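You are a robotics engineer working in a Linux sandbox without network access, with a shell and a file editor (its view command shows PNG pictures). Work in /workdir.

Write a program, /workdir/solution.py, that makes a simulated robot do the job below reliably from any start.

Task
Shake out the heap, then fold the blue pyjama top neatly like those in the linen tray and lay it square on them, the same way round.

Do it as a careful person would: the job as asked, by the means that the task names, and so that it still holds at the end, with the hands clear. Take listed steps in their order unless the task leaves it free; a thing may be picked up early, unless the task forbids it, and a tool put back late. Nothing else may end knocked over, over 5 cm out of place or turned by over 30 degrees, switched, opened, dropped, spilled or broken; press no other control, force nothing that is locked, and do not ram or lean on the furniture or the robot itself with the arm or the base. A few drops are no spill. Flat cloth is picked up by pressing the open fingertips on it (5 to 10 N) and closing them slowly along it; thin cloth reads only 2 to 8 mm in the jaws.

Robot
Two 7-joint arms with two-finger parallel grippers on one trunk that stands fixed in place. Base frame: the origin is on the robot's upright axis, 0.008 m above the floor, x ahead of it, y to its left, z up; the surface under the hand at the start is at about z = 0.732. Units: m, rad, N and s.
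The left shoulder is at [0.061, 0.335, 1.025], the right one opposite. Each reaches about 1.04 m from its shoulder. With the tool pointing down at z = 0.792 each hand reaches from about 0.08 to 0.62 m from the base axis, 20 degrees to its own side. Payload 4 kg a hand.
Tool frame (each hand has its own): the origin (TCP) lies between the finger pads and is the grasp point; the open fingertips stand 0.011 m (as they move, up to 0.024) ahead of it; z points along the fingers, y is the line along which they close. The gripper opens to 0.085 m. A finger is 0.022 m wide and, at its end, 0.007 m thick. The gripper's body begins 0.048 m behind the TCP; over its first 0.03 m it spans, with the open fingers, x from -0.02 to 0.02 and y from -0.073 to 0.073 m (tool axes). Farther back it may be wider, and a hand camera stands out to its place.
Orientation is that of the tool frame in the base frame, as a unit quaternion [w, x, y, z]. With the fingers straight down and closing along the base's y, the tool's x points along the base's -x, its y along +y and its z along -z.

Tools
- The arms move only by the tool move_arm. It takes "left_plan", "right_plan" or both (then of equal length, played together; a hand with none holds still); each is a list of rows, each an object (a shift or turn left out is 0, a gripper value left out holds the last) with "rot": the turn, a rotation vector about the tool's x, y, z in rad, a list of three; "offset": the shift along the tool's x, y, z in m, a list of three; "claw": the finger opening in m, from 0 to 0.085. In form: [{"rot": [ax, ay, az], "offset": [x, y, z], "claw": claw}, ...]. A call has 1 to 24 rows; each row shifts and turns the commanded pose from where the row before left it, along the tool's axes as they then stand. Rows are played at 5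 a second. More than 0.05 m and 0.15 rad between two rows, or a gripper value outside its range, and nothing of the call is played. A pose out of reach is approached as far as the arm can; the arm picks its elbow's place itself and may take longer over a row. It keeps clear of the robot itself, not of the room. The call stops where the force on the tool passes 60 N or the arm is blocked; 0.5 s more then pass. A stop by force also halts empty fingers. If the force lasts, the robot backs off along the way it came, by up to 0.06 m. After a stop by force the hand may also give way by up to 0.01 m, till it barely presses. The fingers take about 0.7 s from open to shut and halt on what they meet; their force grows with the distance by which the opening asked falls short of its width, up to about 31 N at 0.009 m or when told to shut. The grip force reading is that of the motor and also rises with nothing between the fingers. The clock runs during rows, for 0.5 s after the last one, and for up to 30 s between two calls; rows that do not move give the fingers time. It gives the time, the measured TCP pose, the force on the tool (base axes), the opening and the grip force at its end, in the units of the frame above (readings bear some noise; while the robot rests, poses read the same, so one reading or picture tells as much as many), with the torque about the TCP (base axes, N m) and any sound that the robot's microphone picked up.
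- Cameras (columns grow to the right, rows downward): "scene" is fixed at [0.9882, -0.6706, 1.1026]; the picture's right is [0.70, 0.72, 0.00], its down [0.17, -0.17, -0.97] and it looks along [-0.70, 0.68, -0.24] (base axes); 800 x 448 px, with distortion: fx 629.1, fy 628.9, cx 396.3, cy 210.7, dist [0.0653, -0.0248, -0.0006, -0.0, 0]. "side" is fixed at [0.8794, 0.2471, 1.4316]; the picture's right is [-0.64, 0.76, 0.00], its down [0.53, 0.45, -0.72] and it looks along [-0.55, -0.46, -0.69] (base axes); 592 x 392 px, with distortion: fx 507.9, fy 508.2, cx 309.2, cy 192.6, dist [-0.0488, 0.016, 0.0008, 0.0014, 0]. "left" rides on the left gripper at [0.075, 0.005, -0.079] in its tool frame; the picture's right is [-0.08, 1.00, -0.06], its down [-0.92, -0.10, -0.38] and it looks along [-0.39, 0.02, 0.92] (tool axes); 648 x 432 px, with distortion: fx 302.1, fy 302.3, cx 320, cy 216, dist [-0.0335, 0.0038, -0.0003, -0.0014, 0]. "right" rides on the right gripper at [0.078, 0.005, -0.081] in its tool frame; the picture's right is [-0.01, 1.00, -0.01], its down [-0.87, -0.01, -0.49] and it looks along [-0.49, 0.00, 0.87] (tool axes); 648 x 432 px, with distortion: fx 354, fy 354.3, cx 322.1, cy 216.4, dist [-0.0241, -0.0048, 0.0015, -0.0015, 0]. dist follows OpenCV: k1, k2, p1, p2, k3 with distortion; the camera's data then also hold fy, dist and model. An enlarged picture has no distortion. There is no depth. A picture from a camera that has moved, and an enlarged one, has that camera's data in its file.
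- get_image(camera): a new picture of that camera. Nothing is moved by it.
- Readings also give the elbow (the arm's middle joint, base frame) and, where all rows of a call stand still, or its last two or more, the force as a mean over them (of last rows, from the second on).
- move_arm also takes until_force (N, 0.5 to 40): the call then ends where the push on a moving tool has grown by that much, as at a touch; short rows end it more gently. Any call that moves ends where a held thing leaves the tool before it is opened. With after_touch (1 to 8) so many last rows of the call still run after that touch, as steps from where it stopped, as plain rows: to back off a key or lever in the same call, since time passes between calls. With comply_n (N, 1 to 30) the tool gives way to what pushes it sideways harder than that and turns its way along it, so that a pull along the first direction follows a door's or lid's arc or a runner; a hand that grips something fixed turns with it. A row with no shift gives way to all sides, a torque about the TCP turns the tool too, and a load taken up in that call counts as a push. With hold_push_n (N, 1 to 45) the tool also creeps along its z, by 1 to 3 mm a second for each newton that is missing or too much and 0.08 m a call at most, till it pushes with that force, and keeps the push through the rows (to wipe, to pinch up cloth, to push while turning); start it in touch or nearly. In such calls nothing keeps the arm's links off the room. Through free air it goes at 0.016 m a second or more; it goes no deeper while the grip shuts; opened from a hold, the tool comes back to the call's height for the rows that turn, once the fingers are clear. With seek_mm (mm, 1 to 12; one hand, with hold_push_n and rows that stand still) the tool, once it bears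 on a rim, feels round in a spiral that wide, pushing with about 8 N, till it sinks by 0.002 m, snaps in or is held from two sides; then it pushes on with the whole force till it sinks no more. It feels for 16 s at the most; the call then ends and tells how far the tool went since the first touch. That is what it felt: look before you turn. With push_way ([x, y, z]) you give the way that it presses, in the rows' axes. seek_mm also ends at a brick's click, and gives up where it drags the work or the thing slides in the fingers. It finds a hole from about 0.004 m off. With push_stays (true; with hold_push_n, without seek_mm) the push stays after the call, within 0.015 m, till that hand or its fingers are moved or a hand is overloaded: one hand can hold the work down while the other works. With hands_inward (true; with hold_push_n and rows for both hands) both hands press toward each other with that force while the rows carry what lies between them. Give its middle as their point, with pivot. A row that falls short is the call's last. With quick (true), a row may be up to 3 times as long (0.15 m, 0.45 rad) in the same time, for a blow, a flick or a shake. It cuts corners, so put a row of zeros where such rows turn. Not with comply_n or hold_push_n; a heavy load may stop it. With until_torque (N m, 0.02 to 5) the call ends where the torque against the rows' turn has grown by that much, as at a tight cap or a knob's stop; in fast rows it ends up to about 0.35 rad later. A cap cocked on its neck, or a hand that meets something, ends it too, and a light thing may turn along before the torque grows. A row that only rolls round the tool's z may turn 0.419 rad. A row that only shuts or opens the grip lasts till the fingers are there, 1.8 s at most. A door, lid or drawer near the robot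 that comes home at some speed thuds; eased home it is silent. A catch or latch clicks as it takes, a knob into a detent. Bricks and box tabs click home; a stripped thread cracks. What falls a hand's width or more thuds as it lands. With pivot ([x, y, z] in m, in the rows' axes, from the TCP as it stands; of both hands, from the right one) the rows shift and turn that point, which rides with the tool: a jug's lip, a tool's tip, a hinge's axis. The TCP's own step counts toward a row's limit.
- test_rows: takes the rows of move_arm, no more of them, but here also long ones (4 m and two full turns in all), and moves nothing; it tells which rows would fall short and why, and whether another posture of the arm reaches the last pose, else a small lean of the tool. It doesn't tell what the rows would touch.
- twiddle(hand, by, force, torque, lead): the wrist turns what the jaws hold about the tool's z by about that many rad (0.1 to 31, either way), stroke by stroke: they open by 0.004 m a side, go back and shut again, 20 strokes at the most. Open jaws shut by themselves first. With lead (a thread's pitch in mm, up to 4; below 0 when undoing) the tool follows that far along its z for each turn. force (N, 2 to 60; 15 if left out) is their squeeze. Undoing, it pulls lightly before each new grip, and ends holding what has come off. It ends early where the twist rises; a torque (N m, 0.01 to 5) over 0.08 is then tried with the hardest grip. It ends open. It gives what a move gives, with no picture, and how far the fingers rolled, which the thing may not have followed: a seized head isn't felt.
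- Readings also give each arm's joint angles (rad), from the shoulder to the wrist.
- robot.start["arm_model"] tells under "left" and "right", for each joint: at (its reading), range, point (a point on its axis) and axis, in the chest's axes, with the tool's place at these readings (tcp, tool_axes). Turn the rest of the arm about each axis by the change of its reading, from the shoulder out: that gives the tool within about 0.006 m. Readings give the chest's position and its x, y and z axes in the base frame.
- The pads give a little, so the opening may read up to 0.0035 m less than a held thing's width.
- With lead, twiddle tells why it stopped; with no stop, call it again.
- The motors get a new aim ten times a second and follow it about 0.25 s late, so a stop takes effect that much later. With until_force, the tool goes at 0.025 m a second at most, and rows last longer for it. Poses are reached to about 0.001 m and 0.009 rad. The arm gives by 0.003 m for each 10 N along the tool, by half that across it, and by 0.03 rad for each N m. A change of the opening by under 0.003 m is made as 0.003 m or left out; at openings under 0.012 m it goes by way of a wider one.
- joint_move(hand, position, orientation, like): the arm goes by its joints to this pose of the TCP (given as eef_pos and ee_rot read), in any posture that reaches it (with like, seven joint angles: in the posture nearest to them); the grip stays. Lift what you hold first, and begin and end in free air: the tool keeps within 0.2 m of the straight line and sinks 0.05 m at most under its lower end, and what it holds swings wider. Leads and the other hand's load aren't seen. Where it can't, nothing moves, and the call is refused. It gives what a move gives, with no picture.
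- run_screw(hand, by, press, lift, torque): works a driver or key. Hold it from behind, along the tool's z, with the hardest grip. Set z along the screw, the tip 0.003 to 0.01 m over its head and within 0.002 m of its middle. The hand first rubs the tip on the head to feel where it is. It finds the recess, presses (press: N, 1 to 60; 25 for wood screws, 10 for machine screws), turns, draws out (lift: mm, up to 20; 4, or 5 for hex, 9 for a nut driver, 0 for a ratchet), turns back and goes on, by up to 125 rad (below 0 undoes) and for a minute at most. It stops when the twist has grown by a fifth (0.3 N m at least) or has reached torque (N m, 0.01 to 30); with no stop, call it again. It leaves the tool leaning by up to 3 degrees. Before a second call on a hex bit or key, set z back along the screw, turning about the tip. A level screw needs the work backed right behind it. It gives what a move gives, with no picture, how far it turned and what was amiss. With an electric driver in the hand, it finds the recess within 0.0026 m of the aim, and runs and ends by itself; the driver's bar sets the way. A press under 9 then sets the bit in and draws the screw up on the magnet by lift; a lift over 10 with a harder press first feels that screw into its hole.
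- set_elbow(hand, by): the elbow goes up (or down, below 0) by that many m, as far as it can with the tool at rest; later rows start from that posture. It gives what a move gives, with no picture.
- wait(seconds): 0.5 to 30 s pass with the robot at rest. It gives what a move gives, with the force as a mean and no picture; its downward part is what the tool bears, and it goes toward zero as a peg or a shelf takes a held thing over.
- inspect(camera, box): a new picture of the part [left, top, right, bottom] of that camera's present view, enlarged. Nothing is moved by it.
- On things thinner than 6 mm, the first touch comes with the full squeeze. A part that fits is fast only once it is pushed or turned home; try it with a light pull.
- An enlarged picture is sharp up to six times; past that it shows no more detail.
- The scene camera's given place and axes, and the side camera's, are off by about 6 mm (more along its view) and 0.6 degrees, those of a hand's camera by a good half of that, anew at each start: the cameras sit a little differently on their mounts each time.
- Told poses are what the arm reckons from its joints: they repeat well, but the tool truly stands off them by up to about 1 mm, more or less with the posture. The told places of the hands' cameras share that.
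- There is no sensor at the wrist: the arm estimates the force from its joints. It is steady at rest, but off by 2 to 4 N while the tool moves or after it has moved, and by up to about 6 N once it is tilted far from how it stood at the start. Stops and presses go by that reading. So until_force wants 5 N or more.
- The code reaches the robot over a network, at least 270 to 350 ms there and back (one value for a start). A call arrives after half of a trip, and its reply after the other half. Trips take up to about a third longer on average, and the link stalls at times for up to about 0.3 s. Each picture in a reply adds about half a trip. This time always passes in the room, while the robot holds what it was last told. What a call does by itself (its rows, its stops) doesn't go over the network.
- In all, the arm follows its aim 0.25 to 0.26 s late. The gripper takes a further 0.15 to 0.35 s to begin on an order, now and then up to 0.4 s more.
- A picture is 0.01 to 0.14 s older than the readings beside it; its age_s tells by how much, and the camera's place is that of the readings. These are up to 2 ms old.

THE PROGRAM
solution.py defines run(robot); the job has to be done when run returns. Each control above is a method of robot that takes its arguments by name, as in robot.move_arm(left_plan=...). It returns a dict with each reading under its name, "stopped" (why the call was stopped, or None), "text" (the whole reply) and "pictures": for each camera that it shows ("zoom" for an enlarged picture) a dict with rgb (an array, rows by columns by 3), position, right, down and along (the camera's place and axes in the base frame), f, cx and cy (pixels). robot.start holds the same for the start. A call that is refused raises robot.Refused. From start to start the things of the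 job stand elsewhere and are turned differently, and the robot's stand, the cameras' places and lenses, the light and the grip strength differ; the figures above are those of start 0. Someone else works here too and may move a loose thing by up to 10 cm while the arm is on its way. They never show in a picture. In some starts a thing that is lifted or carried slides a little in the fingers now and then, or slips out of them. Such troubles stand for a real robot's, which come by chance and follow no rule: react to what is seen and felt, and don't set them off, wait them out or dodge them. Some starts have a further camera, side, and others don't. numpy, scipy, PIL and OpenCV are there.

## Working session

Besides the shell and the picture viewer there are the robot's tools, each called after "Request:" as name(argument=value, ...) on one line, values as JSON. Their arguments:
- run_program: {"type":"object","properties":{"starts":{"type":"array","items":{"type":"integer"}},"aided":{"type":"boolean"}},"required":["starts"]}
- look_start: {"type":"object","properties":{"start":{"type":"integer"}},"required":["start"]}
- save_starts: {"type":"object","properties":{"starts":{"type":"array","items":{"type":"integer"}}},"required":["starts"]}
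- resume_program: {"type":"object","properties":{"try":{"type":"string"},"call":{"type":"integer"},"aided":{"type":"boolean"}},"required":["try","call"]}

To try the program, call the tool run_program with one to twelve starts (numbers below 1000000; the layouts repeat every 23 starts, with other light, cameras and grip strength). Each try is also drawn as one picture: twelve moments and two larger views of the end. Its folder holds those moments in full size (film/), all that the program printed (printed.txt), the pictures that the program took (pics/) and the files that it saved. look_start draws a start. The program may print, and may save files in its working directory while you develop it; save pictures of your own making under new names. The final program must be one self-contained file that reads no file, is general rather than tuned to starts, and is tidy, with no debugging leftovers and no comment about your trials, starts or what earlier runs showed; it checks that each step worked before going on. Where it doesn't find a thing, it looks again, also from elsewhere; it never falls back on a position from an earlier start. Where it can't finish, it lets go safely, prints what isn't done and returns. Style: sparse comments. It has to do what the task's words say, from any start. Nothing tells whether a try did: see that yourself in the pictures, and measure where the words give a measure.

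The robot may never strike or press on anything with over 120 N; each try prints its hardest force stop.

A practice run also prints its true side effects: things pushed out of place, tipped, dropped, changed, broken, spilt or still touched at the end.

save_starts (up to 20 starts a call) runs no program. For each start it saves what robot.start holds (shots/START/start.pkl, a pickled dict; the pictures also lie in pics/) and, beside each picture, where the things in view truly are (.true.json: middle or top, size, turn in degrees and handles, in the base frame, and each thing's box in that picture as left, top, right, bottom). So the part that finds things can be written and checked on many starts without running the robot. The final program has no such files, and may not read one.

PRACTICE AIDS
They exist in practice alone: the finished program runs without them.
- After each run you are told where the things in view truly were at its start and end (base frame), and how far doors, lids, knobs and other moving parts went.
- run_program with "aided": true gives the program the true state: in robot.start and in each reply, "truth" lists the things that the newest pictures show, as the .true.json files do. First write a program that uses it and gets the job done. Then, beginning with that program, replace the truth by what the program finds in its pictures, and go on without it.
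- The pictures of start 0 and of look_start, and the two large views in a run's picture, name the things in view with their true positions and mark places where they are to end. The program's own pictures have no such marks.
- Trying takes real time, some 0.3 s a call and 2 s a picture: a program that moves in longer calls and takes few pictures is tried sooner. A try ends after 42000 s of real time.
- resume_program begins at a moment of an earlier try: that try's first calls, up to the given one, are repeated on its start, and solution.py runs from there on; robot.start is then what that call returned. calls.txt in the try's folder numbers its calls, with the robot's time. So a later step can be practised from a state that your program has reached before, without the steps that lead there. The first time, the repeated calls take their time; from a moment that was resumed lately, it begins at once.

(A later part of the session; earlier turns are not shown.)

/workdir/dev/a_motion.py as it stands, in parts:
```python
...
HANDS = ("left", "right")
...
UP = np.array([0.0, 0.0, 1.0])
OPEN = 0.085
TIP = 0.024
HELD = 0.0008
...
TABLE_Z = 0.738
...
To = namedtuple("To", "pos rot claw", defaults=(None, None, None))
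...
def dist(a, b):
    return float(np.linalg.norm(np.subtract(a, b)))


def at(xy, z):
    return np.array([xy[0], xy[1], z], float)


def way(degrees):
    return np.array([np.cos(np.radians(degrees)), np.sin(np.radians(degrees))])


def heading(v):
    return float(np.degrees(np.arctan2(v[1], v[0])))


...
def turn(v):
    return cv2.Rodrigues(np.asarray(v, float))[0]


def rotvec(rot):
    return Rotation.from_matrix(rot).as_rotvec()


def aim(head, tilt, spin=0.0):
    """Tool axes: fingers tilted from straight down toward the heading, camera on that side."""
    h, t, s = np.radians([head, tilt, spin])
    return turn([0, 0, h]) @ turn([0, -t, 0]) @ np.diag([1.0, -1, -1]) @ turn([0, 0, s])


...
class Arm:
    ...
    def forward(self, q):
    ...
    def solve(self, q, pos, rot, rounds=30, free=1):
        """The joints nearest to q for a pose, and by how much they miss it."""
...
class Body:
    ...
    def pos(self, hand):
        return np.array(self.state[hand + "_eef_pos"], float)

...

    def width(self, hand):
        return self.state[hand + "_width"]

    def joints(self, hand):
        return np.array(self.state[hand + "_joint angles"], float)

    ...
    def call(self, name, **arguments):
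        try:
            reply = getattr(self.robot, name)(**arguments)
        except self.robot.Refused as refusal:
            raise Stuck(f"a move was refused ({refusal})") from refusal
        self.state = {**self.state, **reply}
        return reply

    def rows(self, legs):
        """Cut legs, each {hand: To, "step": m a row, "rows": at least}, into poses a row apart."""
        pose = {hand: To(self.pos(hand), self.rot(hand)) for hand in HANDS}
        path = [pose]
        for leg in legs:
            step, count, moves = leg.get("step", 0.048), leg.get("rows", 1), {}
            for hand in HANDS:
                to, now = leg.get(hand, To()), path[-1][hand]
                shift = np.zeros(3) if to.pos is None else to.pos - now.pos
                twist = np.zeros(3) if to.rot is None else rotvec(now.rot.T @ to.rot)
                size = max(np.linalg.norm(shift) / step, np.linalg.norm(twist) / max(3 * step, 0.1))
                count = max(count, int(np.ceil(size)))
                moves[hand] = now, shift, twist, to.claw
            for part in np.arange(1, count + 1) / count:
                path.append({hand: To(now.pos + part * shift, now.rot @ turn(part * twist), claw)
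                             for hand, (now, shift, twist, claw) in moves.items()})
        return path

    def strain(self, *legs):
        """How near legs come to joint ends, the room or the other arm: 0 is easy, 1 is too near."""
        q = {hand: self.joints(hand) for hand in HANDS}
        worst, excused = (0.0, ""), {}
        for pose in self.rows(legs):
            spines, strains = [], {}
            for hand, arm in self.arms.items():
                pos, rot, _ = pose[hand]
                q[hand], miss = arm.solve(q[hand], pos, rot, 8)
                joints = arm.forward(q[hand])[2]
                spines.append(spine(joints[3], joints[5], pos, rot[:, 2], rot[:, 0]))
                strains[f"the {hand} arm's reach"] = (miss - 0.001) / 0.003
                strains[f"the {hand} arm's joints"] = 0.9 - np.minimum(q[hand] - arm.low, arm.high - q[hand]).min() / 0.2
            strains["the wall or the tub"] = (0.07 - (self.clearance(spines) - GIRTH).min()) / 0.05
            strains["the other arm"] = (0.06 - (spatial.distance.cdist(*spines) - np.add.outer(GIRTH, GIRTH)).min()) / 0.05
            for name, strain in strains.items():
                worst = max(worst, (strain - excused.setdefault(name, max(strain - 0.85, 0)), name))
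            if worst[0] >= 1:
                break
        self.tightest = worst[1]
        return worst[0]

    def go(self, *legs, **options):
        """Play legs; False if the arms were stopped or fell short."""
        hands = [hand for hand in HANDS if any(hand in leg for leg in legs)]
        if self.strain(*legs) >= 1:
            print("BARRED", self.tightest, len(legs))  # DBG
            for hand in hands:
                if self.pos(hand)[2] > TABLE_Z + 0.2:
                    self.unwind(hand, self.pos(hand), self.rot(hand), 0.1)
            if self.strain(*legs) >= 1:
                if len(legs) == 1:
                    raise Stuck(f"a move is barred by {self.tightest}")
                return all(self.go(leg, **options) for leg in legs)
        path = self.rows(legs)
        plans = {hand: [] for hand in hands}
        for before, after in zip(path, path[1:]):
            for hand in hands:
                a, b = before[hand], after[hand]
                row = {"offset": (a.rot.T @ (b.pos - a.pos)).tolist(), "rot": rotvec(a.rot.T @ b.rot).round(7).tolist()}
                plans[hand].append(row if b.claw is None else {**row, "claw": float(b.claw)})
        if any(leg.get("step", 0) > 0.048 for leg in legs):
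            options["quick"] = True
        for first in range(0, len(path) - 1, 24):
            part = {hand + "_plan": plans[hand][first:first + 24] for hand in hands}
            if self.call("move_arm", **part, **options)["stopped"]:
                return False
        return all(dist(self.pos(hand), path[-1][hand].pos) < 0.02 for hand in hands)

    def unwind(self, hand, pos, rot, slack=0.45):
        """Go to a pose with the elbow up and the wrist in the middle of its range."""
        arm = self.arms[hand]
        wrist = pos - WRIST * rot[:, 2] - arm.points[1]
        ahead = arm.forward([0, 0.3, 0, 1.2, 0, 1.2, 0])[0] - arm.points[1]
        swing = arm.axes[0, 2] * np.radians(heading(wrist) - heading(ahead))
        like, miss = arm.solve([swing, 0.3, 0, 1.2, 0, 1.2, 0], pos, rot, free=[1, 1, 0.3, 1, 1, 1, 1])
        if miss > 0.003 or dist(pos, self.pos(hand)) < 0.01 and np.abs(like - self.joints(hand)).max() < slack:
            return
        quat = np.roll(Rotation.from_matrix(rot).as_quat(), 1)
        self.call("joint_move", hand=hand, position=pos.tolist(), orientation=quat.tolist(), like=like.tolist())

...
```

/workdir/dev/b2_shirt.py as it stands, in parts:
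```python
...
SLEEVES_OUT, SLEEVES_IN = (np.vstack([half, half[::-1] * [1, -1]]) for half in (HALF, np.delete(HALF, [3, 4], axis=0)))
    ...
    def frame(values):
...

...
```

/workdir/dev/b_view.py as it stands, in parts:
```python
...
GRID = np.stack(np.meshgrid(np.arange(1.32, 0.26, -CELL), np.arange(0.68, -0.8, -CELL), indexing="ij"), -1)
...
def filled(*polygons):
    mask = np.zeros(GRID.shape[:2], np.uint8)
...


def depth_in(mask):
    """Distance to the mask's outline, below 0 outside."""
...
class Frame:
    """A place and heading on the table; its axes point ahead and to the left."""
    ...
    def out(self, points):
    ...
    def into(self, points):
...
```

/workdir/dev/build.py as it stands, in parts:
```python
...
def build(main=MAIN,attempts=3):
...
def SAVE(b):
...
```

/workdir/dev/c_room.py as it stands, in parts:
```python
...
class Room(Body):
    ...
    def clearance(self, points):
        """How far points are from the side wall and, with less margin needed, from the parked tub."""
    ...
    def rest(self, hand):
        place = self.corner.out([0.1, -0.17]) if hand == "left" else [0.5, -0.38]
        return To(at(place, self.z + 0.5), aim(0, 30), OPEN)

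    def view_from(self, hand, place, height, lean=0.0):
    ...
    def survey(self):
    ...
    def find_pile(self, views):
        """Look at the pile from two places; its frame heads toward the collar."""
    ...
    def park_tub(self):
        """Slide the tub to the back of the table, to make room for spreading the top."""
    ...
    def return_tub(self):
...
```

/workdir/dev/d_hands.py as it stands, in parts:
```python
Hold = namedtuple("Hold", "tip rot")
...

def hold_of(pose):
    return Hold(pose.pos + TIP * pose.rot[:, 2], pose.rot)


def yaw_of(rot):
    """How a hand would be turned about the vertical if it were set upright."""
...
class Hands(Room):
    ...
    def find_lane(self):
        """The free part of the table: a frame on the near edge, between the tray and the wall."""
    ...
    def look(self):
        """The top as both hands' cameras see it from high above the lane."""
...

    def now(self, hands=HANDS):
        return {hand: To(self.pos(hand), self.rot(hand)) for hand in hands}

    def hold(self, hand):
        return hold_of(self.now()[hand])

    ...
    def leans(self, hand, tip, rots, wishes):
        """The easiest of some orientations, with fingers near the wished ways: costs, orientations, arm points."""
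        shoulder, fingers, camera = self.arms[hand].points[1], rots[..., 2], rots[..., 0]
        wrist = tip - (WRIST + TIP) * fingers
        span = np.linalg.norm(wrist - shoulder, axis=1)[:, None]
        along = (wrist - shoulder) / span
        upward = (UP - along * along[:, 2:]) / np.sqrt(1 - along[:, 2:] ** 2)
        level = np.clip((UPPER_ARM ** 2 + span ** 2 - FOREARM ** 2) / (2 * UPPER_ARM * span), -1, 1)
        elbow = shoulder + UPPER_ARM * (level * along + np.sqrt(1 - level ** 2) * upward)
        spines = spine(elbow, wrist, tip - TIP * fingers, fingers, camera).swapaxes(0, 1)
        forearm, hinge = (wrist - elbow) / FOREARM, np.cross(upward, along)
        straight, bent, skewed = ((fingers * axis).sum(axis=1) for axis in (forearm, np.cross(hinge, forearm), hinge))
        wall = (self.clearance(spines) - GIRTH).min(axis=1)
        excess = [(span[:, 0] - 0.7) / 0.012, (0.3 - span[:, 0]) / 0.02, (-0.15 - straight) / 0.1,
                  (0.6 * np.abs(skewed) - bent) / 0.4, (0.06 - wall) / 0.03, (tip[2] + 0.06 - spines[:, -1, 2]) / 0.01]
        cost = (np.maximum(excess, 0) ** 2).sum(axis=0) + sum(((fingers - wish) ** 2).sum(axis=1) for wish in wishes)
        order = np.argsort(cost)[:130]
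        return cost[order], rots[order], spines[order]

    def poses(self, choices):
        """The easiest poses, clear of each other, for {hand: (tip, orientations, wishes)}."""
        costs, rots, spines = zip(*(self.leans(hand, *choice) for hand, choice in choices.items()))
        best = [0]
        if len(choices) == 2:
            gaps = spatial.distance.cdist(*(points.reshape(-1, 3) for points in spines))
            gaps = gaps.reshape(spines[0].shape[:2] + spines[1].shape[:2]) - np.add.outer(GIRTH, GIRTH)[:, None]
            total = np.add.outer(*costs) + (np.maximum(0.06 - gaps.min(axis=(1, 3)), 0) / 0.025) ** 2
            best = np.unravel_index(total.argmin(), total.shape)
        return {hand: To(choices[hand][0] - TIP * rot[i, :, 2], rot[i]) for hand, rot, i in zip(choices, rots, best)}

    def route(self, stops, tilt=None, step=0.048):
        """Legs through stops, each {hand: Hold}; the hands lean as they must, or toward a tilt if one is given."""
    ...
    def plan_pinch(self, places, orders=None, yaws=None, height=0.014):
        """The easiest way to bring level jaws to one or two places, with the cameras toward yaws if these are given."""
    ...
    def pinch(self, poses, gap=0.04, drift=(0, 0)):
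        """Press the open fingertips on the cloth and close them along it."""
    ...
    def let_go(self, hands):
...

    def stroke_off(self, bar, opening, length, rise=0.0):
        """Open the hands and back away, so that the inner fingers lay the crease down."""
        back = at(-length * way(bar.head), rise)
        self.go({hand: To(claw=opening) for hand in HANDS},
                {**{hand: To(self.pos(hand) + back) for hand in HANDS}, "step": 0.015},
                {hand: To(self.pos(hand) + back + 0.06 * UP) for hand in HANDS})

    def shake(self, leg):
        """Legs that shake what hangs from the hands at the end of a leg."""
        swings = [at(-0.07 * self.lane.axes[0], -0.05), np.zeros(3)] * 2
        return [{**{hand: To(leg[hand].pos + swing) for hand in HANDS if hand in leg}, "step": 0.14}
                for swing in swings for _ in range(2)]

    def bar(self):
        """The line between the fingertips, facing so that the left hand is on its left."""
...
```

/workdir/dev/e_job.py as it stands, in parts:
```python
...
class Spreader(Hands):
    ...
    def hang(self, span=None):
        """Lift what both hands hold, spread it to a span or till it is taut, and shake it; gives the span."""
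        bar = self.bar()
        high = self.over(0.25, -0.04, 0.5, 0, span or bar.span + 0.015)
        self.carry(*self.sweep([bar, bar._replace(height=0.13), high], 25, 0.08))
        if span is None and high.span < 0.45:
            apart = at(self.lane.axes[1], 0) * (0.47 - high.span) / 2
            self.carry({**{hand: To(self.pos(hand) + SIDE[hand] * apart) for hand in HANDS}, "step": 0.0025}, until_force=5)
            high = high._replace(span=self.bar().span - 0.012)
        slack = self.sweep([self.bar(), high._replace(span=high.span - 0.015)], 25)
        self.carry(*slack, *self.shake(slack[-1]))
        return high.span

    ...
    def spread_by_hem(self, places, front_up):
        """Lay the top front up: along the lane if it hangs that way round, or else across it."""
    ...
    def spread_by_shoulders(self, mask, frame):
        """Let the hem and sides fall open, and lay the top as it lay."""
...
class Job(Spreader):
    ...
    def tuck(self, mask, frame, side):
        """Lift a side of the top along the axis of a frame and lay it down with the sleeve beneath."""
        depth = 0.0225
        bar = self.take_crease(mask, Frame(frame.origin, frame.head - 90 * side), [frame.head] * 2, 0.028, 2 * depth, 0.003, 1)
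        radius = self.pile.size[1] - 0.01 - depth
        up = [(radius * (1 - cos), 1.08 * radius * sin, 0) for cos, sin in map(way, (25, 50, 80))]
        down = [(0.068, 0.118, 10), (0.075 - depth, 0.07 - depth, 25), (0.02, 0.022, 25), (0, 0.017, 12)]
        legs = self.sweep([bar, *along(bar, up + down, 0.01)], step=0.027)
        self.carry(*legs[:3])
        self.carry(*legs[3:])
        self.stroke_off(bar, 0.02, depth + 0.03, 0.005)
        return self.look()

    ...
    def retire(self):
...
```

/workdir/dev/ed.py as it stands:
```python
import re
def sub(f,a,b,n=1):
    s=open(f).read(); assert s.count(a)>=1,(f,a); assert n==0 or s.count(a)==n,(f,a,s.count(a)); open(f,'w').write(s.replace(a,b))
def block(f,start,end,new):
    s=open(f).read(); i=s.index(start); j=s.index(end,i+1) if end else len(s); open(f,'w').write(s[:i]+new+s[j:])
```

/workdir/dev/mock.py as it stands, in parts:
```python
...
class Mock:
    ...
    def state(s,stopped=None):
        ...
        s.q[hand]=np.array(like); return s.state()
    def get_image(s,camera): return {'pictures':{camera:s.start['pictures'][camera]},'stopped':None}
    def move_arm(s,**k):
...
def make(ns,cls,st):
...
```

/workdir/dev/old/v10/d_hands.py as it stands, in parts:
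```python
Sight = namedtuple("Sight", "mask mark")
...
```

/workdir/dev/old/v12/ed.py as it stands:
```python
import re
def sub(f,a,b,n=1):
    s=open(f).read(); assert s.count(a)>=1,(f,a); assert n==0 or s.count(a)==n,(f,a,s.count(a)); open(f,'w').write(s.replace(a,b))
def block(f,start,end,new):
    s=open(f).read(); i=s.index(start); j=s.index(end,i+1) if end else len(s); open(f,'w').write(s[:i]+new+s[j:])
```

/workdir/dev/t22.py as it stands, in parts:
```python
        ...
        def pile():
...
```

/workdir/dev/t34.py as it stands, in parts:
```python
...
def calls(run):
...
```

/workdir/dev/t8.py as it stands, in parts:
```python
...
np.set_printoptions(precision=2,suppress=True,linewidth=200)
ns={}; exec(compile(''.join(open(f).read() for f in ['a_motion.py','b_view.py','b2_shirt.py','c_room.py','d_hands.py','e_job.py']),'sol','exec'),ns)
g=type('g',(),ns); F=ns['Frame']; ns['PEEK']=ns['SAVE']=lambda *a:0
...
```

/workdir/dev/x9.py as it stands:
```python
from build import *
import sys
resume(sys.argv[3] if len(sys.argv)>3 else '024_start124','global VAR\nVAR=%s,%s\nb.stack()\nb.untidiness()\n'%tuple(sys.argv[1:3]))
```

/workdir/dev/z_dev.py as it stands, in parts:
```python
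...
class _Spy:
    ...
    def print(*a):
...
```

```bash
cd /workdir/dev; python3 - <<'E'
from t34 import *
R=ns['Arm'](st,'right')
rows=[]
for r in sorted(glob.glob('../runs/0[234][457]_*')):
    if not os.path.exists(r+'/room.pkl'): continue
    L={l.split(' ')[0]:l for l in open(r+'/log.txt')}
    for c in calls(r):
        l=L[c['head'].split(' ')[0]]
        if 'left_plan=7 right_plan=7' in l and 'hold' not in l and 'quick' not in l and c['p'][0]>.7 and re.search(r'w(19|20)\.',l):
            m=re.search(r'\| R \[([^]]*)\].*?q\[([^]]*)\]',l); q=np.array(m[2].split(),float); w=R.forward(q)[2][5]
            rows.append((c['gap'],c['run'],int(c['run'].split('start')[1])%23,'head',c['C'].head,'R',m[1],'wrist',w,'elbow',c['prev']['e'],c['e'],'q3',c['prev']['q'][2],c['q'][2],'d %.2f'%dist(w,c['e'])))
rows.sort()
for x in rows[:14]+rows[-2:]: print('%.3f'%x[0],*x[1:])
print(len(rows))
E
```

```text
0.066 037_start57 11 head -3.5 R 0.449 0.204 0.838 wrist [0.36 0.27 1.11] elbow [0.45 0.28 1.18] [0.46 0.37 1.14] q3 -0.3 -1.1 d 0.14
0.127 037_start57 11 head -3.5 R 0.44  0.194 0.839 wrist [0.34 0.28 1.12] elbow [0.44 0.26 1.18] [0.43 0.31 1.22] q3 -0.1 -0.2 d 0.14
0.131 037_start63 17 head -4.0 R 0.454 0.196 0.838 wrist [0.36 0.26 1.08] elbow [0.44 0.26 1.18] [0.43 0.33 1.22] q3 -0.1 -0.4 d 0.17
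0.134 024_start63 17 head -4.25 R 0.449 0.196 0.838 wrist [0.33 0.26 1.15] elbow [0.44 0.27 1.18] [0.45 0.33 1.18] q3 -0.1 -0.4 d 0.14
0.137 037_start49 3 head -3.25 R 0.437 0.198 0.848 wrist [0.33 0.26 1.15] elbow [0.45 0.29 1.18] [0.43 0.33 1.22] q3 -0.3 -0.3 d 0.14
0.139 037_start77 8 head -4.0 R 0.446 0.187 0.835 wrist [0.35 0.25 1.15] elbow [0.45 0.3  1.18] [0.43 0.33 1.22] q3 -0.3 -0.4 d 0.13
0.148 037_start60 14 head -4.0 R 0.479 0.199 0.834 wrist [0.36 0.26 1.08] elbow [0.45 0.3  1.18] [0.43 0.34 1.22] q3 -0.4 -0.4 d 0.17
0.149 045_start2077 7 head 5.25 R 0.43  0.243 0.852 wrist [0.32 0.3  1.17] elbow [0.45 0.3  1.18] [0.44 0.4  1.18] q3 -0.1 -0.8 d 0.15
0.149 024_start124 9 head -6.75 R 0.474 0.191 0.842 wrist [0.34 0.28 1.12] elbow [0.44 0.27 1.18] [0.43 0.31 1.22] q3 -0.2 -0.2 d 0.14
0.149 045_start154 16 head 0.25 R 0.445 0.217 0.843 wrist [0.37 0.28 1.14] elbow [0.43 0.31 1.22] [0.41 0.35 1.25] q3 -0.3 -0.3 d 0.14
0.152 024_start87 18 head -2.5 R 0.432 0.181 0.85  wrist [0.35 0.24 1.12] elbow [0.44 0.27 1.18] [0.43 0.3  1.22] q3 -0.2 -0.2 d 0.14
0.155 037_start46 0 head -3.25 R 0.427 0.189 0.837 wrist [0.35 0.24 1.12] elbow [0.44 0.27 1.18] [0.45 0.32 1.18] q3 -0.2 -0.3 d 0.14
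0.159 037_start77 8 head -4.0 R 0.445 0.185 0.835 wrist [0.33 0.26 1.15] elbow [0.43 0.28 1.22] [0.43 0.31 1.22] q3 -0.2 -0.3 d 0.13
0.159 037_start58 12 head -2.5 R 0.448 0.185 0.853 wrist [0.35 0.24 1.12] elbow [0.43 0.26 1.22] [0.43 0.3  1.22] q3 -0.1 -0.2 d 0.14
0.226 024_start33 10 head 3.25 R 0.41  0.167 0.853 wrist [0.37 0.2  1.16] elbow [0.44 0.26 1.18] [0.43 0.29 1.22] q3 -0.1 -0.1 d 0.12
0.229 024_start59 13 head 7.25 R 0.397 0.189 0.835 wrist [0.36 0.25 1.16] elbow [0.45 0.29 1.18] [0.43 0.32 1.22] q3 -0.0 -0.1 d 0.12
43
```

```bash
cd /workdir/dev; python3 - <<'E'
from t34 import *
A=[c for r in glob.glob('../runs/0[234][457]_*') if os.path.exists(r+'/room.pkl') for c in calls(r)]
def swing(q):
    j=arm.forward(q)[2]; return Frame(j[1],heading(j[5]-j[1])).into(j[3])[1]
rows=[]
for c in A:
    if c['prev'] and 'quick' in c['head'] and c['p'][2]>1.15 and re.search(r'left_plan=[2-8] ',c['head']):
        q=c['prev']['q'].copy(); p0,r0=arm.forward(q)[:2]; p1,r1=arm.forward(c['q'])[:2]; tw=rotvec(r0.T@r1); g=1
        for s in np.linspace(0,1,7)[1:]:
            q,_=arm.solve(q,p0+s*(p1-p0),r0@turn(s*tw),8); g=min(g,-c['C'].into(arm.forward(q)[2][3])[1])
        rows.append((c['gap'],g,-c['C'].into(arm.forward(q)[2][3])[1],swing(c['prev']['q']),c['prev']['p'],c['p'],c['q'][:3],q[:3]))
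rows.sort(key=lambda r:r[0])
for r in rows[:16]: print(np.array(r[:4]),*r[4:])
d=np.array([r[0]-r[2] for r in rows]); print(len(d),np.percentile(d,[0,1,5,50,95]))
for i in np.argsort(d)[:8]: print(np.array(rows[i][:4]),*rows[i][4:])
print('swing pct',np.percentile([r[3] for r in rows],[5,50,75,90,95,99]))
E
```

```text
[0.04 0.15 0.15 0.04] [ 0.49 -0.19  0.96] [0.5  0.2  1.18] [-0.8  0.4 -1.7] [-0.12  0.04 -0.52]
[0.04 0.15 0.15 0.06] [ 0.49 -0.18  0.96] [0.5  0.21 1.18] [-0.9  0.3 -1.7] [-0.16  0.   -0.56]
[ 0.04  0.13  0.13 -0.03] [ 0.55 -0.1   0.9 ] [0.44 0.38 1.23] [ 1.  -0.3  0.8] [ 0.38 -0.18  0.43]
[ 0.05  0.11  0.11 -0.07] [ 0.54 -0.2   0.91] [0.47 0.35 1.24] [ 1.3 -0.3  0.9] [ 0.75 -0.17  0.61]
[ 0.05  0.1   0.1  -0.07] [ 0.47 -0.18  0.91] [0.48 0.32 1.24] [ 1.3 -0.2  0.9] [ 0.84 -0.12  0.59]
[ 0.06  0.09  0.09 -0.09] [ 0.47 -0.17  0.91] [0.48 0.29 1.22] [ 1.3 -0.2  0.9] [ 1.03 -0.15  0.72]
[ 0.08  0.1   0.1  -0.06] [ 0.52 -0.15  0.9 ] [0.48 0.29 1.24] [ 1.  -0.1  0.7] [ 0.72 -0.08  0.46]
[ 0.09  0.08  0.09 -0.01] [0.42 0.16 1.31] [0.45 0.34 1.24] [ 0.4 -0.2  0.3] [ 0.44 -0.2   0.33]
[ 0.09  0.14  0.14 -0.07] [ 0.47 -0.18  0.91] [0.49 0.33 1.23] [ 1.3 -0.2  1. ] [ 0.75 -0.1   0.62]
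[ 0.09  0.09  0.09 -0.01] [0.43 0.17 1.31] [0.45 0.34 1.24] [ 0.4 -0.2  0.3] [ 0.44 -0.2   0.33]
[ 0.1   0.13  0.13 -0.06] [ 0.48 -0.26  0.98] [0.5  0.31 1.25] [ 1.2 -0.1  1. ] [ 0.84 -0.06  0.7 ]
[0.1 0.1 0.1 0. ] [0.55 0.19 1.29] [0.45 0.34 1.24] [ 0.3 -0.2  0.2] [ 0.26 -0.2   0.17]
[0.1  0.1  0.1  0.02] [0.45 0.34 1.24] [0.45 0.34 1.24] [ 0.3 -0.2  0.2] [ 0.3 -0.2  0.2]
[0.1  0.09 0.09 0.03] [ 0.75 -0.1   0.86] [0.44 0.19 1.3 ] [ 0.8 -0.1  0.2] [ 0.89 -0.1   0.28]
[ 0.1   0.11  0.11 -0.05] [ 0.5  -0.27  0.91] [0.5  0.32 1.25] [ 1.3 -0.2  1. ] [ 0.97 -0.13  0.8 ]
[ 0.11  0.12  0.12 -0.04] [ 0.49 -0.27  0.98] [0.51 0.31 1.25] [ 1.2 -0.1  1. ] [ 0.88 -0.06  0.74]
1488 [-0.1  -0.02 -0.01 -0.    0.01]
[0.04 0.15 0.15 0.06] [ 0.49 -0.18  0.96] [0.5  0.21 1.18] [-0.9  0.3 -1.7] [-0.16  0.   -0.56]
[0.04 0.15 0.15 0.04] [ 0.49 -0.19  0.96] [0.5  0.2  1.18] [-0.8  0.4 -1.7] [-0.12  0.04 -0.52]
[ 0.04  0.13  0.13 -0.03] [ 0.55 -0.1   0.9 ] [0.44 0.38 1.23] [ 1.  -0.3  0.8] [ 0.38 -0.18  0.43]
[ 0.05  0.11  0.11 -0.07] [ 0.54 -0.2   0.91] [0.47 0.35 1.24] [ 1.3 -0.3  0.9] [ 0.75 -0.17  0.61]
[ 0.05  0.1   0.1  -0.07] [ 0.47 -0.18  0.91] [0.48 0.32 1.24] [ 1.3 -0.2  0.9] [ 0.84 -0.12  0.59]
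[ 0.09  0.14  0.14 -0.07] [ 0.47 -0.18  0.91] [0.49 0.33 1.23] [ 1.3 -0.2  1. ] [ 0.75 -0.1   0.62]
[ 0.16  0.19  0.19 -0.09] [ 0.44 -0.27  0.9 ] [0.55 0.28 1.24] [ 0.   0.1 -0.2] [0.75 0.09 0.67]
[ 0.13  0.16  0.16 -0.09] [ 0.44 -0.2   0.9 ] [0.52 0.33 1.24] [ 1.3 -0.1  1.1] [ 0.85 -0.05  0.73]
swing pct [-0.05  0.    0.01  0.03  0.04  0.07]
```

```bash
cd /workdir/dev; mkdir -p old/v045; cp [a-e]*_*.py old/v045/; python3 - <<'E'
from ed import *
sub('a_motion.py','''            strains["the other arm"] =''','''            strains["the wall at the elbow"] = (0.135 - self.clearance(spines[0][0])) / 0.05
            strains["the other arm"] =''')
sub('a_motion.py','''            for hand in hands:
                if self.pos(hand)[2] > TABLE_Z + 0.2:
''','''            self.raise_elbow()
            for hand in hands:
                if self.pos(hand)[2] > TABLE_Z + 0.2:
''')
sub('a_motion.py','''    def unwind(self''','''    def raise_elbow(self):
        """Bring the left elbow back up if it has swung out toward the wall."""
        shoulder, elbow, wrist = self.arms["left"].forward(self.joints("left"))[2][[1, 3, 5]]
        if (elbow - shoulder)[:2] @ way(heading(wrist - shoulder) + 90) > 0.05 and self.clearance(elbow) < 0.17:
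            with contextlib.suppress(Stuck):
                self.call("set_elbow", hand="left", by=0.1)

    def unwind(self''')
sub('c_room.py','''        place = self.corner.out([0.1, -0.17]) if hand == "left" else [0.5, -0.38]
        return To(at(place, self.z + 0.5), aim(0, 30), OPEN)
''','''        place = [0.55, min(self.corner.out([0.15, -0.17])[1], 0.3)] if hand == "left" else [0.5, -0.38]
        return To(at(place, self.z + 0.5), aim(0, 30), OPEN)

    def withdraw(self, poses):
        """From far across, the left arm comes back in two stages, so that its elbow does not swing out to the wall."""
        if self.pos("left")[1] < -0.05:
            super().withdraw({"left": To(at([0.56, 0.03], self.z + 0.4), aim(-20, 20), OPEN), "right": self.rest("right")})
        super().withdraw(poses)
''')
sub('d_hands.py','''    def stroke_off(self, bar, opening, length, rise=0.0):''','''    def stroke_off(self, bar, opening, length, rise, roll=0):''')
block('d_hands.py','''        back = at(-length * way(bar.head), rise)''','''    def shake(self''','''        back, twist = at(-length * way(bar.head), rise), turn(at(way(bar.head - 90), 0) * np.radians(roll))
        stroke, lift = ({hand: pose_of(self.hold(hand).tip + shift, rot @ self.rot(hand)) for hand in HANDS}
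                        for shift, rot in ((back, twist), (back + 0.06 * UP, twist @ twist)))
        self.go({hand: To(claw=opening) for hand in HANDS}, {**stroke, "step": 0.015}, lift)

''')
sub('d_hands.py','''def hold_of(pose):
    return Hold(pose.pos + TIP * pose.rot[:, 2], pose.rot)
''','''def pose_of(tip, rot):
    return To(tip - TIP * rot[:, 2], rot)
''')
sub('d_hands.py','return hold_of(self.now()[hand])','return Hold(self.pos(hand) + TIP * self.rot(hand)[:, 2], self.rot(hand))')
sub('d_hands.py','To(choices[hand][0] - TIP * rot[i, :, 2], rot[i])','pose_of(choices[hand][0], rot[i])')
sub('d_hands.py','''    def now(self, hands=HANDS):
        return {hand: To(self.pos(hand), self.rot(hand)) for hand in hands}

''','')
sub('a_motion.py','''    def width(self, hand):''','''    def now(self):
        return {hand: To(self.pos(hand), self.rot(hand)) for hand in HANDS}

    def width(self, hand):''')
sub('a_motion.py','''        pose = {hand: To(self.pos(hand), self.rot(hand)) for hand in HANDS}
        path = [pose]
''','''        path = [self.now()]
''')
sub('e_job.py','self.stroke_off(bar, 0.02, depth + 0.03, 0.005)','self.stroke_off(bar, 0.02, depth + 0.03, 0.007, -10)')
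sub('e_job.py','''high], 25, 0.08))
''','''high], 25, 0.08))
        self.raise_elbow()
''')
open('dry.py','w').write('''from build import *
build("""

def run(robot):
    global HELD
    b=Job(robot)
    b.find_pile(b.survey().values())
    b.park_tub(); b.find_lane(); SAVE(b)
    s=b.look(); place=GRID.reshape(-1,2)[depth_in(s.mask).argmax()]
    b.pinch(b.plan_pinch([place],[('right',)],height=0.035),0.05); tip,rot=b.hold('right')
    b.go(*b.route([{'right':Hold(p,rot)} for p in (tip+0.4*UP,at([.62,-.4],b.z+.5),at([.62,-.78],b.z+.45),at([.62,-.78],b.z+.06))],15,0.1)); b.let_go(['right'])
    lane=b.lane; fr=Frame(lane.out([.235,0]),lane.head); m=filled(fr.out(SLEEVES_OUT))
    b.silhouette=lambda *a: Sight(filled(fr.out(np.array([[1,1],[1,-1],[-1,-1],[-1,1]])*[.215,.085])),None)
    b.view=lambda h:None; b.find_pile=lambda v:0
    b.knead=lambda hands,*a: b.go({h:To(claw=0.004) for h in hands})
    b.feel=lambda *a:None
    b.pile=b.pile._replace(frame=Frame(lane.out([lane.into(b.pile.frame.origin)[0],-0.32]),b.pile.frame.head))
    P=b.print_is_ahead; b.print_is_ahead=lambda s:P(s) and False
    for name,f in dict(side=lambda:b.spread_by_hem(lane.out([[.11,-.16],[.39,-.16]]),True),
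            side2=lambda:b.spread_by_hem(lane.out([[.11,-.2],[.39,-.2]]),True),
            across=lambda:b.spread_by_hem(lane.out([[.39,.14],[.39,-.14]]),False),
            shoulders=lambda:b.spread_by_shoulders(m,Frame(fr.out([.05,0]),fr.head)),
            tuckl=lambda:b.tuck(m,Frame(fr.out([0,.095]),fr.head),1),tuckr=lambda:b.tuck(m,Frame(fr.out([0,-.085]),fr.head),-1),
            stack=lambda:(b.retire(),b.stack(),b.retire()),stack2=lambda:(b.retire(),b.stack()),
            trail=lambda:b.trail(lane.out([.2,.15])),trail2=lambda:b.trail(lane.out([.2,-.15])),
            spread=lambda:b.spread(lane.out([[.1,.1],[.38,.0]])),spread2=lambda:b.spread(lane.out([[.1,-.05],[.38,.05]]))).items():
        print('STEP',name)
        try: b.look(); f()
        except Stuck as e: print('STUCK',e); b.let_go(HANDS)
    b.look(); del b.view; b.return_tub(); b.retire()
""")
''')
E
grep -n "hold_of\|now(" [a-e]*_*.py | cut -c1-120; python3 - <<'E'
from ed import *
sub('mock.py',"    def get_image","    def set_elbow(s,hand,by): return s.state()\n    def get_image")
E
python3 t8.py tphbs 2>&1 | grep -v '^[0-9]' | cut -c1-200; python3 dry.py
```

```text
a_motion.py:128:    def now(self):
a_motion.py:150:        path = [self.now()]
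c_room.py:196:            before = self.now()
d_hands.py:101:        legs = [self.now()]
   BARRED the wall at the elbow 7 ['<lambda>', 'spread_by_hem', 'lay', 'carry']
   BARRED the wall at the elbow 1 ['<lambda>', 'spread_by_hem', 'lay', 'carry', 'go2', 'go', '<genexpr>']
hemside 9 a move is barred by the wall at the elbow [('spread_by_hem', 1058), ('lay', 1029), ('carry', 902), ('go2', 11), ('go', 200), ('<genexpr>', 200), ('go2', 11)] [ 0.19  0.6  -0.13  0.68  0.1   
   BARRED the wall at the elbow 7 ['<lambda>', 'spread_by_hem', 'lay', 'carry']
   BARRED the wall at the elbow 7 ['<lambda>', 'spread_by_hem', 'lay', 'carry']
   BARRED the wall at the elbow 7 ['<lambda>', 'spread_by_hem', 'lay', 'carry']
   BARRED the wall at the elbow 7 ['<lambda>', 'spread_by_hem', 'lay', 'carry']
   BARRED the wall at the elbow 7 ['<lambda>', 'spread_by_hem', 'lay', 'carry']
   BARRED the wall at the elbow 7 ['<lambda>', 'spread_by_hem', 'lay', 'carry']
   BARRED the wall at the elbow 7 ['<lambda>', 'spread_by_hem', 'lay', 'carry']
   BARRED the wall at the elbow 7 ['<lambda>', 'spread_by_hem', 'lay', 'carry']
```

```bash
cd /workdir/dev; cat > t35.py <<'E'
import sys; sys.argv=['',''] 
exec(open('t8.py').read().split('which=')[0])
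for st in (9,11,15):
    b=make(ns,'Job',st); b.tub=F(b.lane.out([.47,0]),b.lane.head),np.array([.25,.32]); go=b.go; arm=b.arms['left']
    def go2(*l,**o):
        for leg in l:
            b.strain=lambda *a:0; go(leg,**o); del b.strain
            f=b.rot('left')[:,2]
            if len(l)<9: print(st,len(l),b.pos('left'),'lean %4d %2d yaw %4d'%(g.heading(f),np.degrees(np.arccos(-f[2])),g.yaw_of(b.rot('left'))),b.joints('left'),'%.3f'%b.clearance(arm.forward(b.joints('left'))[2][3]))
        return True
    b.go=go2; b.raise_elbow=lambda:b.unwind('left',b.pos('left'),b.rot('left'),.1)
    b.knead=lambda h,*a:go({k:g.To(claw=0) for k in h})
    b.spread_by_hem(b.lane.out([[.11,-.2],[.39,-.2]]),True)
E
python3 t35.py
```

```text
9 3 [ 0.5  -0.12  0.86] lean  -46  6 yaw  -46 [ 0.69  0.86 -0.21  1.19  0.19  0.99 -0.11] 0.342
9 3 [ 0.5  -0.13  0.79] lean  -46  6 yaw  -46 [ 0.7   0.95 -0.2   1.21  0.21  0.87 -0.13] 0.358
9 3 [ 0.5  -0.13  0.78] lean  -46  6 yaw  -46 [ 0.71  0.98 -0.19  1.22  0.21  0.84 -0.13] 0.362
9 4 [ 0.5  -0.13  0.89] lean  -46 15 yaw  -46 [ 0.68  0.74 -0.22  1.33  0.2   0.82 -0.13] 0.319
9 4 [ 0.53 -0.01  1.01] lean  -35 20 yaw  -76 [ 0.35  0.47 -0.41  1.45  0.25  0.91  0.52] 0.211
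9 4 [0.59 0.09 1.14] lean  -24 19 yaw -106 [ 0.12  0.46 -0.53  1.1   0.28  1.3   1.26] 0.167
9 4 [0.67 0.15 1.26] lean  -16 29 yaw -136 [ 0.05  0.52 -0.61  0.67  0.4   1.49  1.94] 0.152
9 7 [0.77 0.15 1.23] lean  -14 39 yaw -136 [ 0.19  0.6  -0.14  0.68  0.1   1.16  2.09] 0.185
9 7 [0.88 0.16 1.19] lean  -42 59 yaw -136 [-0.15  0.89 -0.5   0.58 -0.32  0.91  2.46] 0.081
9 7 [0.87 0.16 1.09] lean  -27 40 yaw -136 [ 0.06  0.88 -0.22  0.61 -0.06  1.    2.25] 0.150
9 7 [0.77 0.17 1.01] lean  -28 25 yaw -136 [ 0.09  0.78 -0.17  0.92 -0.01  1.03  2.19] 0.160
9 7 [0.68 0.18 0.92] lean  -29 15 yaw -136 [ 0.12  0.7  -0.15  1.28  0.03  0.91  2.15] 0.168
9 7 [0.58 0.19 0.84] lean  -30  9 yaw -136 [ 0.14  0.66 -0.13  1.66  0.05  0.66  2.1 ] 0.175
9 7 [0.47 0.2  0.8 ] lean  -17 10 yaw -136 [ 0.25  0.58 -0.06  2.07  0.09  0.32  1.99] 0.199
9 2 [0.47 0.2  0.8 ] lean  -17 10 yaw -136 [ 0.25  0.58 -0.06  2.07  0.09  0.32  1.99] 0.199
9 2 [0.46 0.2  0.87] lean  -17  9 yaw -136 [ 0.22  0.41 -0.09  2.03  0.07  0.53  2.01] 0.185
11 3 [ 0.49 -0.12  0.85] lean  -46 11 yaw  -46 [ 0.68  0.79 -0.22  1.36  0.22  0.8  -0.15] 0.310
11 3 [ 0.5  -0.13  0.79] lean  -46 11 yaw  -46 [ 0.7   0.91 -0.2   1.35  0.24  0.69 -0.17] 0.333
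11 3 [ 0.5  -0.13  0.77] lean  -46 11 yaw  -46 [ 0.7   0.93 -0.19  1.36  0.25  0.66 -0.17] 0.337
11 4 [ 0.5  -0.13  0.89] lean  -46 20 yaw  -46 [ 0.67  0.7  -0.22  1.47  0.24  0.65 -0.17] 0.291
11 4 [ 0.52 -0.01  1.01] lean  -36 20 yaw  -76 [ 0.34  0.46 -0.44  1.49  0.28  0.9   0.5 ] 0.185
11 4 [0.58 0.09 1.13] lean  -25 19 yaw -106 [ 0.08  0.43 -0.58  1.16  0.29  1.27  1.24] 0.138
11 4 [0.65 0.16 1.26] lean  -16 30 yaw -136 [-0.02  0.47 -0.67  0.78  0.4   1.45  1.92] 0.119
11 7 [0.76 0.16 1.22] lean  -14 40 yaw -136 [ 0.17  0.53 -0.14  0.81  0.09  1.11  2.11] 0.159
11 7 [0.87 0.17 1.19] lean  -26 50 yaw -136 [-0.    0.76 -0.27  0.64 -0.1   0.93  2.3 ] 0.116
11 7 [0.85 0.17 1.08] lean  -11 35 yaw -136 [ 0.17  0.85 -0.09  0.62  0.08  1.07  2.16] 0.169
11 7 [0.75 0.18 1.  ] lean  -12 20 yaw -136 [ 0.17  0.77 -0.1   0.9   0.08  1.12  2.13] 0.168
11 7 [0.66 0.18 0.92] lean  -14 15 yaw -136 [ 0.18  0.65 -0.1   1.39  0.08  0.85  2.09] 0.164
11 7 [0.56 0.19 0.84] lean  -16 10 yaw -136 [ 0.2   0.62 -0.1   1.75  0.1   0.6   2.03] 0.170
11 7 [0.45 0.2  0.79] lean  -19 10 yaw -136 [ 0.27  0.56 -0.06  2.13  0.11  0.28  1.96] 0.182
11 2 [0.45 0.2  0.79] lean  -19 10 yaw -136 [ 0.27  0.56 -0.06  2.13  0.11  0.28  1.96] 0.182
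11 2 [0.44 0.2  0.86] lean  -19  9 yaw -136 [ 0.24  0.39 -0.11  2.09  0.08  0.49  1.98] 0.162
15 3 [ 0.5  -0.12  0.86] lean  -61 11 yaw  -61 [ 0.64  0.8  -0.23  1.31  0.15  0.84  0.19] 0.324
15 3 [ 0.51 -0.13  0.8 ] lean  -61 11 yaw  -61 [ 0.66  0.91 -0.21  1.31  0.16  0.73  0.18] 0.349
15 3 [ 0.51 -0.13  0.78] lean  -61 11 yaw  -61 [ 0.66  0.94 -0.21  1.32  0.17  0.7   0.18] 0.353
15 4 [ 0.5  -0.13  0.9 ] lean  -46 20 yaw  -61 [ 0.7   0.69 -0.18  1.43  0.19  0.68  0.13] 0.313
15 4 [ 0.51 -0.01  1.02] lean  -37 20 yaw  -91 [ 0.37  0.43 -0.39  1.49  0.23  0.91  0.78] 0.201
15 4 [0.56 0.1  1.14] lean  -25 19 yaw -121 [ 0.1   0.36 -0.52  1.21  0.23  1.26  1.53] 0.151
15 4 [0.62 0.17 1.26] lean  -16 24 yaw -151 [ 0.03  0.46 -0.58  0.7   0.34  1.6   2.22] 0.143
15 7 [0.73 0.19 1.23] lean  -12 35 yaw -151 [ 0.15  0.52 -0.15  0.75  0.1   1.27  2.39] 0.170
15 7 [0.83 0.22 1.2 ] lean  -39 49 yaw -151 [-0.18  0.77 -0.38  0.62 -0.28  1.09  2.68] 0.094
15 7 [0.82 0.21 1.09] lean  -24 34 yaw -151 [ 0.    0.75 -0.19  0.79 -0.06  1.02  2.55] 0.146
15 7 [0.72 0.2  1.01] lean  -26 19 yaw -151 [ 0.07  0.68 -0.15  1.05 -0.    1.08  2.48] 0.161
15 7 [0.62 0.2  0.93] lean  -28 14 yaw -151 [ 0.09  0.58 -0.15  1.5   0.01  0.82  2.43] 0.162
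15 7 [0.53 0.19 0.85] lean  -16 10 yaw -151 [ 0.22  0.55 -0.09  1.85  0.08  0.57  2.29] 0.190
15 7 [0.42 0.19 0.8 ] lean  -22 10 yaw -151 [ 0.34  0.51 -0.05  2.21  0.09  0.25  2.18] 0.207
15 2 [0.42 0.19 0.8 ] lean  -22 10 yaw -151 [ 0.34  0.51 -0.05  2.21  0.09  0.25  2.18] 0.207
15 2 [0.41 0.19 0.87] lean  -22  9 yaw -151 [ 0.3   0.32 -0.1   2.16  0.06  0.49  2.2 ] 0.175
```

```bash
cd /workdir/dev; python3 - <<'E'
from ed import *
sub('d_hands.py','''        excess = [(span[:, 0] - 0.7) / 0.012, (0.3 - span[:, 0]) / 0.02, (-0.15 - straight) / 0.1,
                  (0.6 * np.abs(skewed) - bent) / 0.4, (0.06 - wall) / 0.03, (tip[2] + 0.06 - spines[:, -1, 2]) / 0.01]
''','''        excess = [(span[:, 0] - 0.7) / 0.012, (0.3 - span[:, 0]) / 0.02, (-0.15 - straight) / 0.1,
                  (0.6 * np.abs(skewed) - bent) / 0.4, (0.06 - wall) / 0.03, (0.14 - self.clearance(elbow)) / 0.02,
                  (tip[2] + 0.06 - spines[:, -1, 2]) / 0.01]
''')
E
python3 t35.py | awk '$NF<0.15' | cut -c1-130; python3 t8.py tphbs 2>&1 | grep -v '^[0-9]' | cut -c1-200; python3 dry.py
```

```text
9 7 [0.88 0.16 1.19] lean  -27 55 yaw -136 [-0.02  0.78 -0.33  0.69 -0.11  0.79  2.31] 0.129
9 7 [0.87 0.16 1.09] lean  -27 40 yaw -136 [ 0.06  0.88 -0.24  0.6  -0.04  1.    2.24] 0.149
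11 4 [0.58 0.09 1.13] lean  -25 19 yaw -106 [ 0.08  0.43 -0.58  1.16  0.29  1.27  1.24] 0.138
11 4 [0.65 0.16 1.26] lean  -16 30 yaw -136 [-0.02  0.47 -0.67  0.78  0.4   1.45  1.92] 0.119
11 7 [0.87 0.17 1.19] lean  -26 50 yaw -136 [-0.    0.76 -0.27  0.64 -0.1   0.93  2.3 ] 0.116
15 4 [0.62 0.17 1.26] lean  -16 24 yaw -151 [ 0.03  0.46 -0.58  0.7   0.34  1.6   2.22] 0.143
15 7 [0.83 0.21 1.2 ] lean  -24 45 yaw -151 [-0.03  0.71 -0.25  0.65 -0.08  1.05  2.56] 0.134
   BARRED the wall at the elbow 7 ['<lambda>', 'spread_by_hem', 'lay', 'carry']
   BARRED the wall at the elbow 7 ['<lambda>', 'spread_by_hem', 'lay', 'carry']
   BARRED the wall at the elbow 7 ['<lambda>', 'spread_by_hem', 'lay', 'carry']
   BARRED the wall at the elbow 7 ['<lambda>', 'spread_by_hem', 'lay', 'carry']
   BARRED the wall at the elbow 7 ['<lambda>', 'spread_by_hem', 'lay', 'carry']
   BARRED the wall at the elbow 7 ['<lambda>', 'spread_by_hem', 'lay', 'carry']
   BARRED the wall at the elbow 7 ['<lambda>', 'spread_by_hem', 'lay', 'carry']
```

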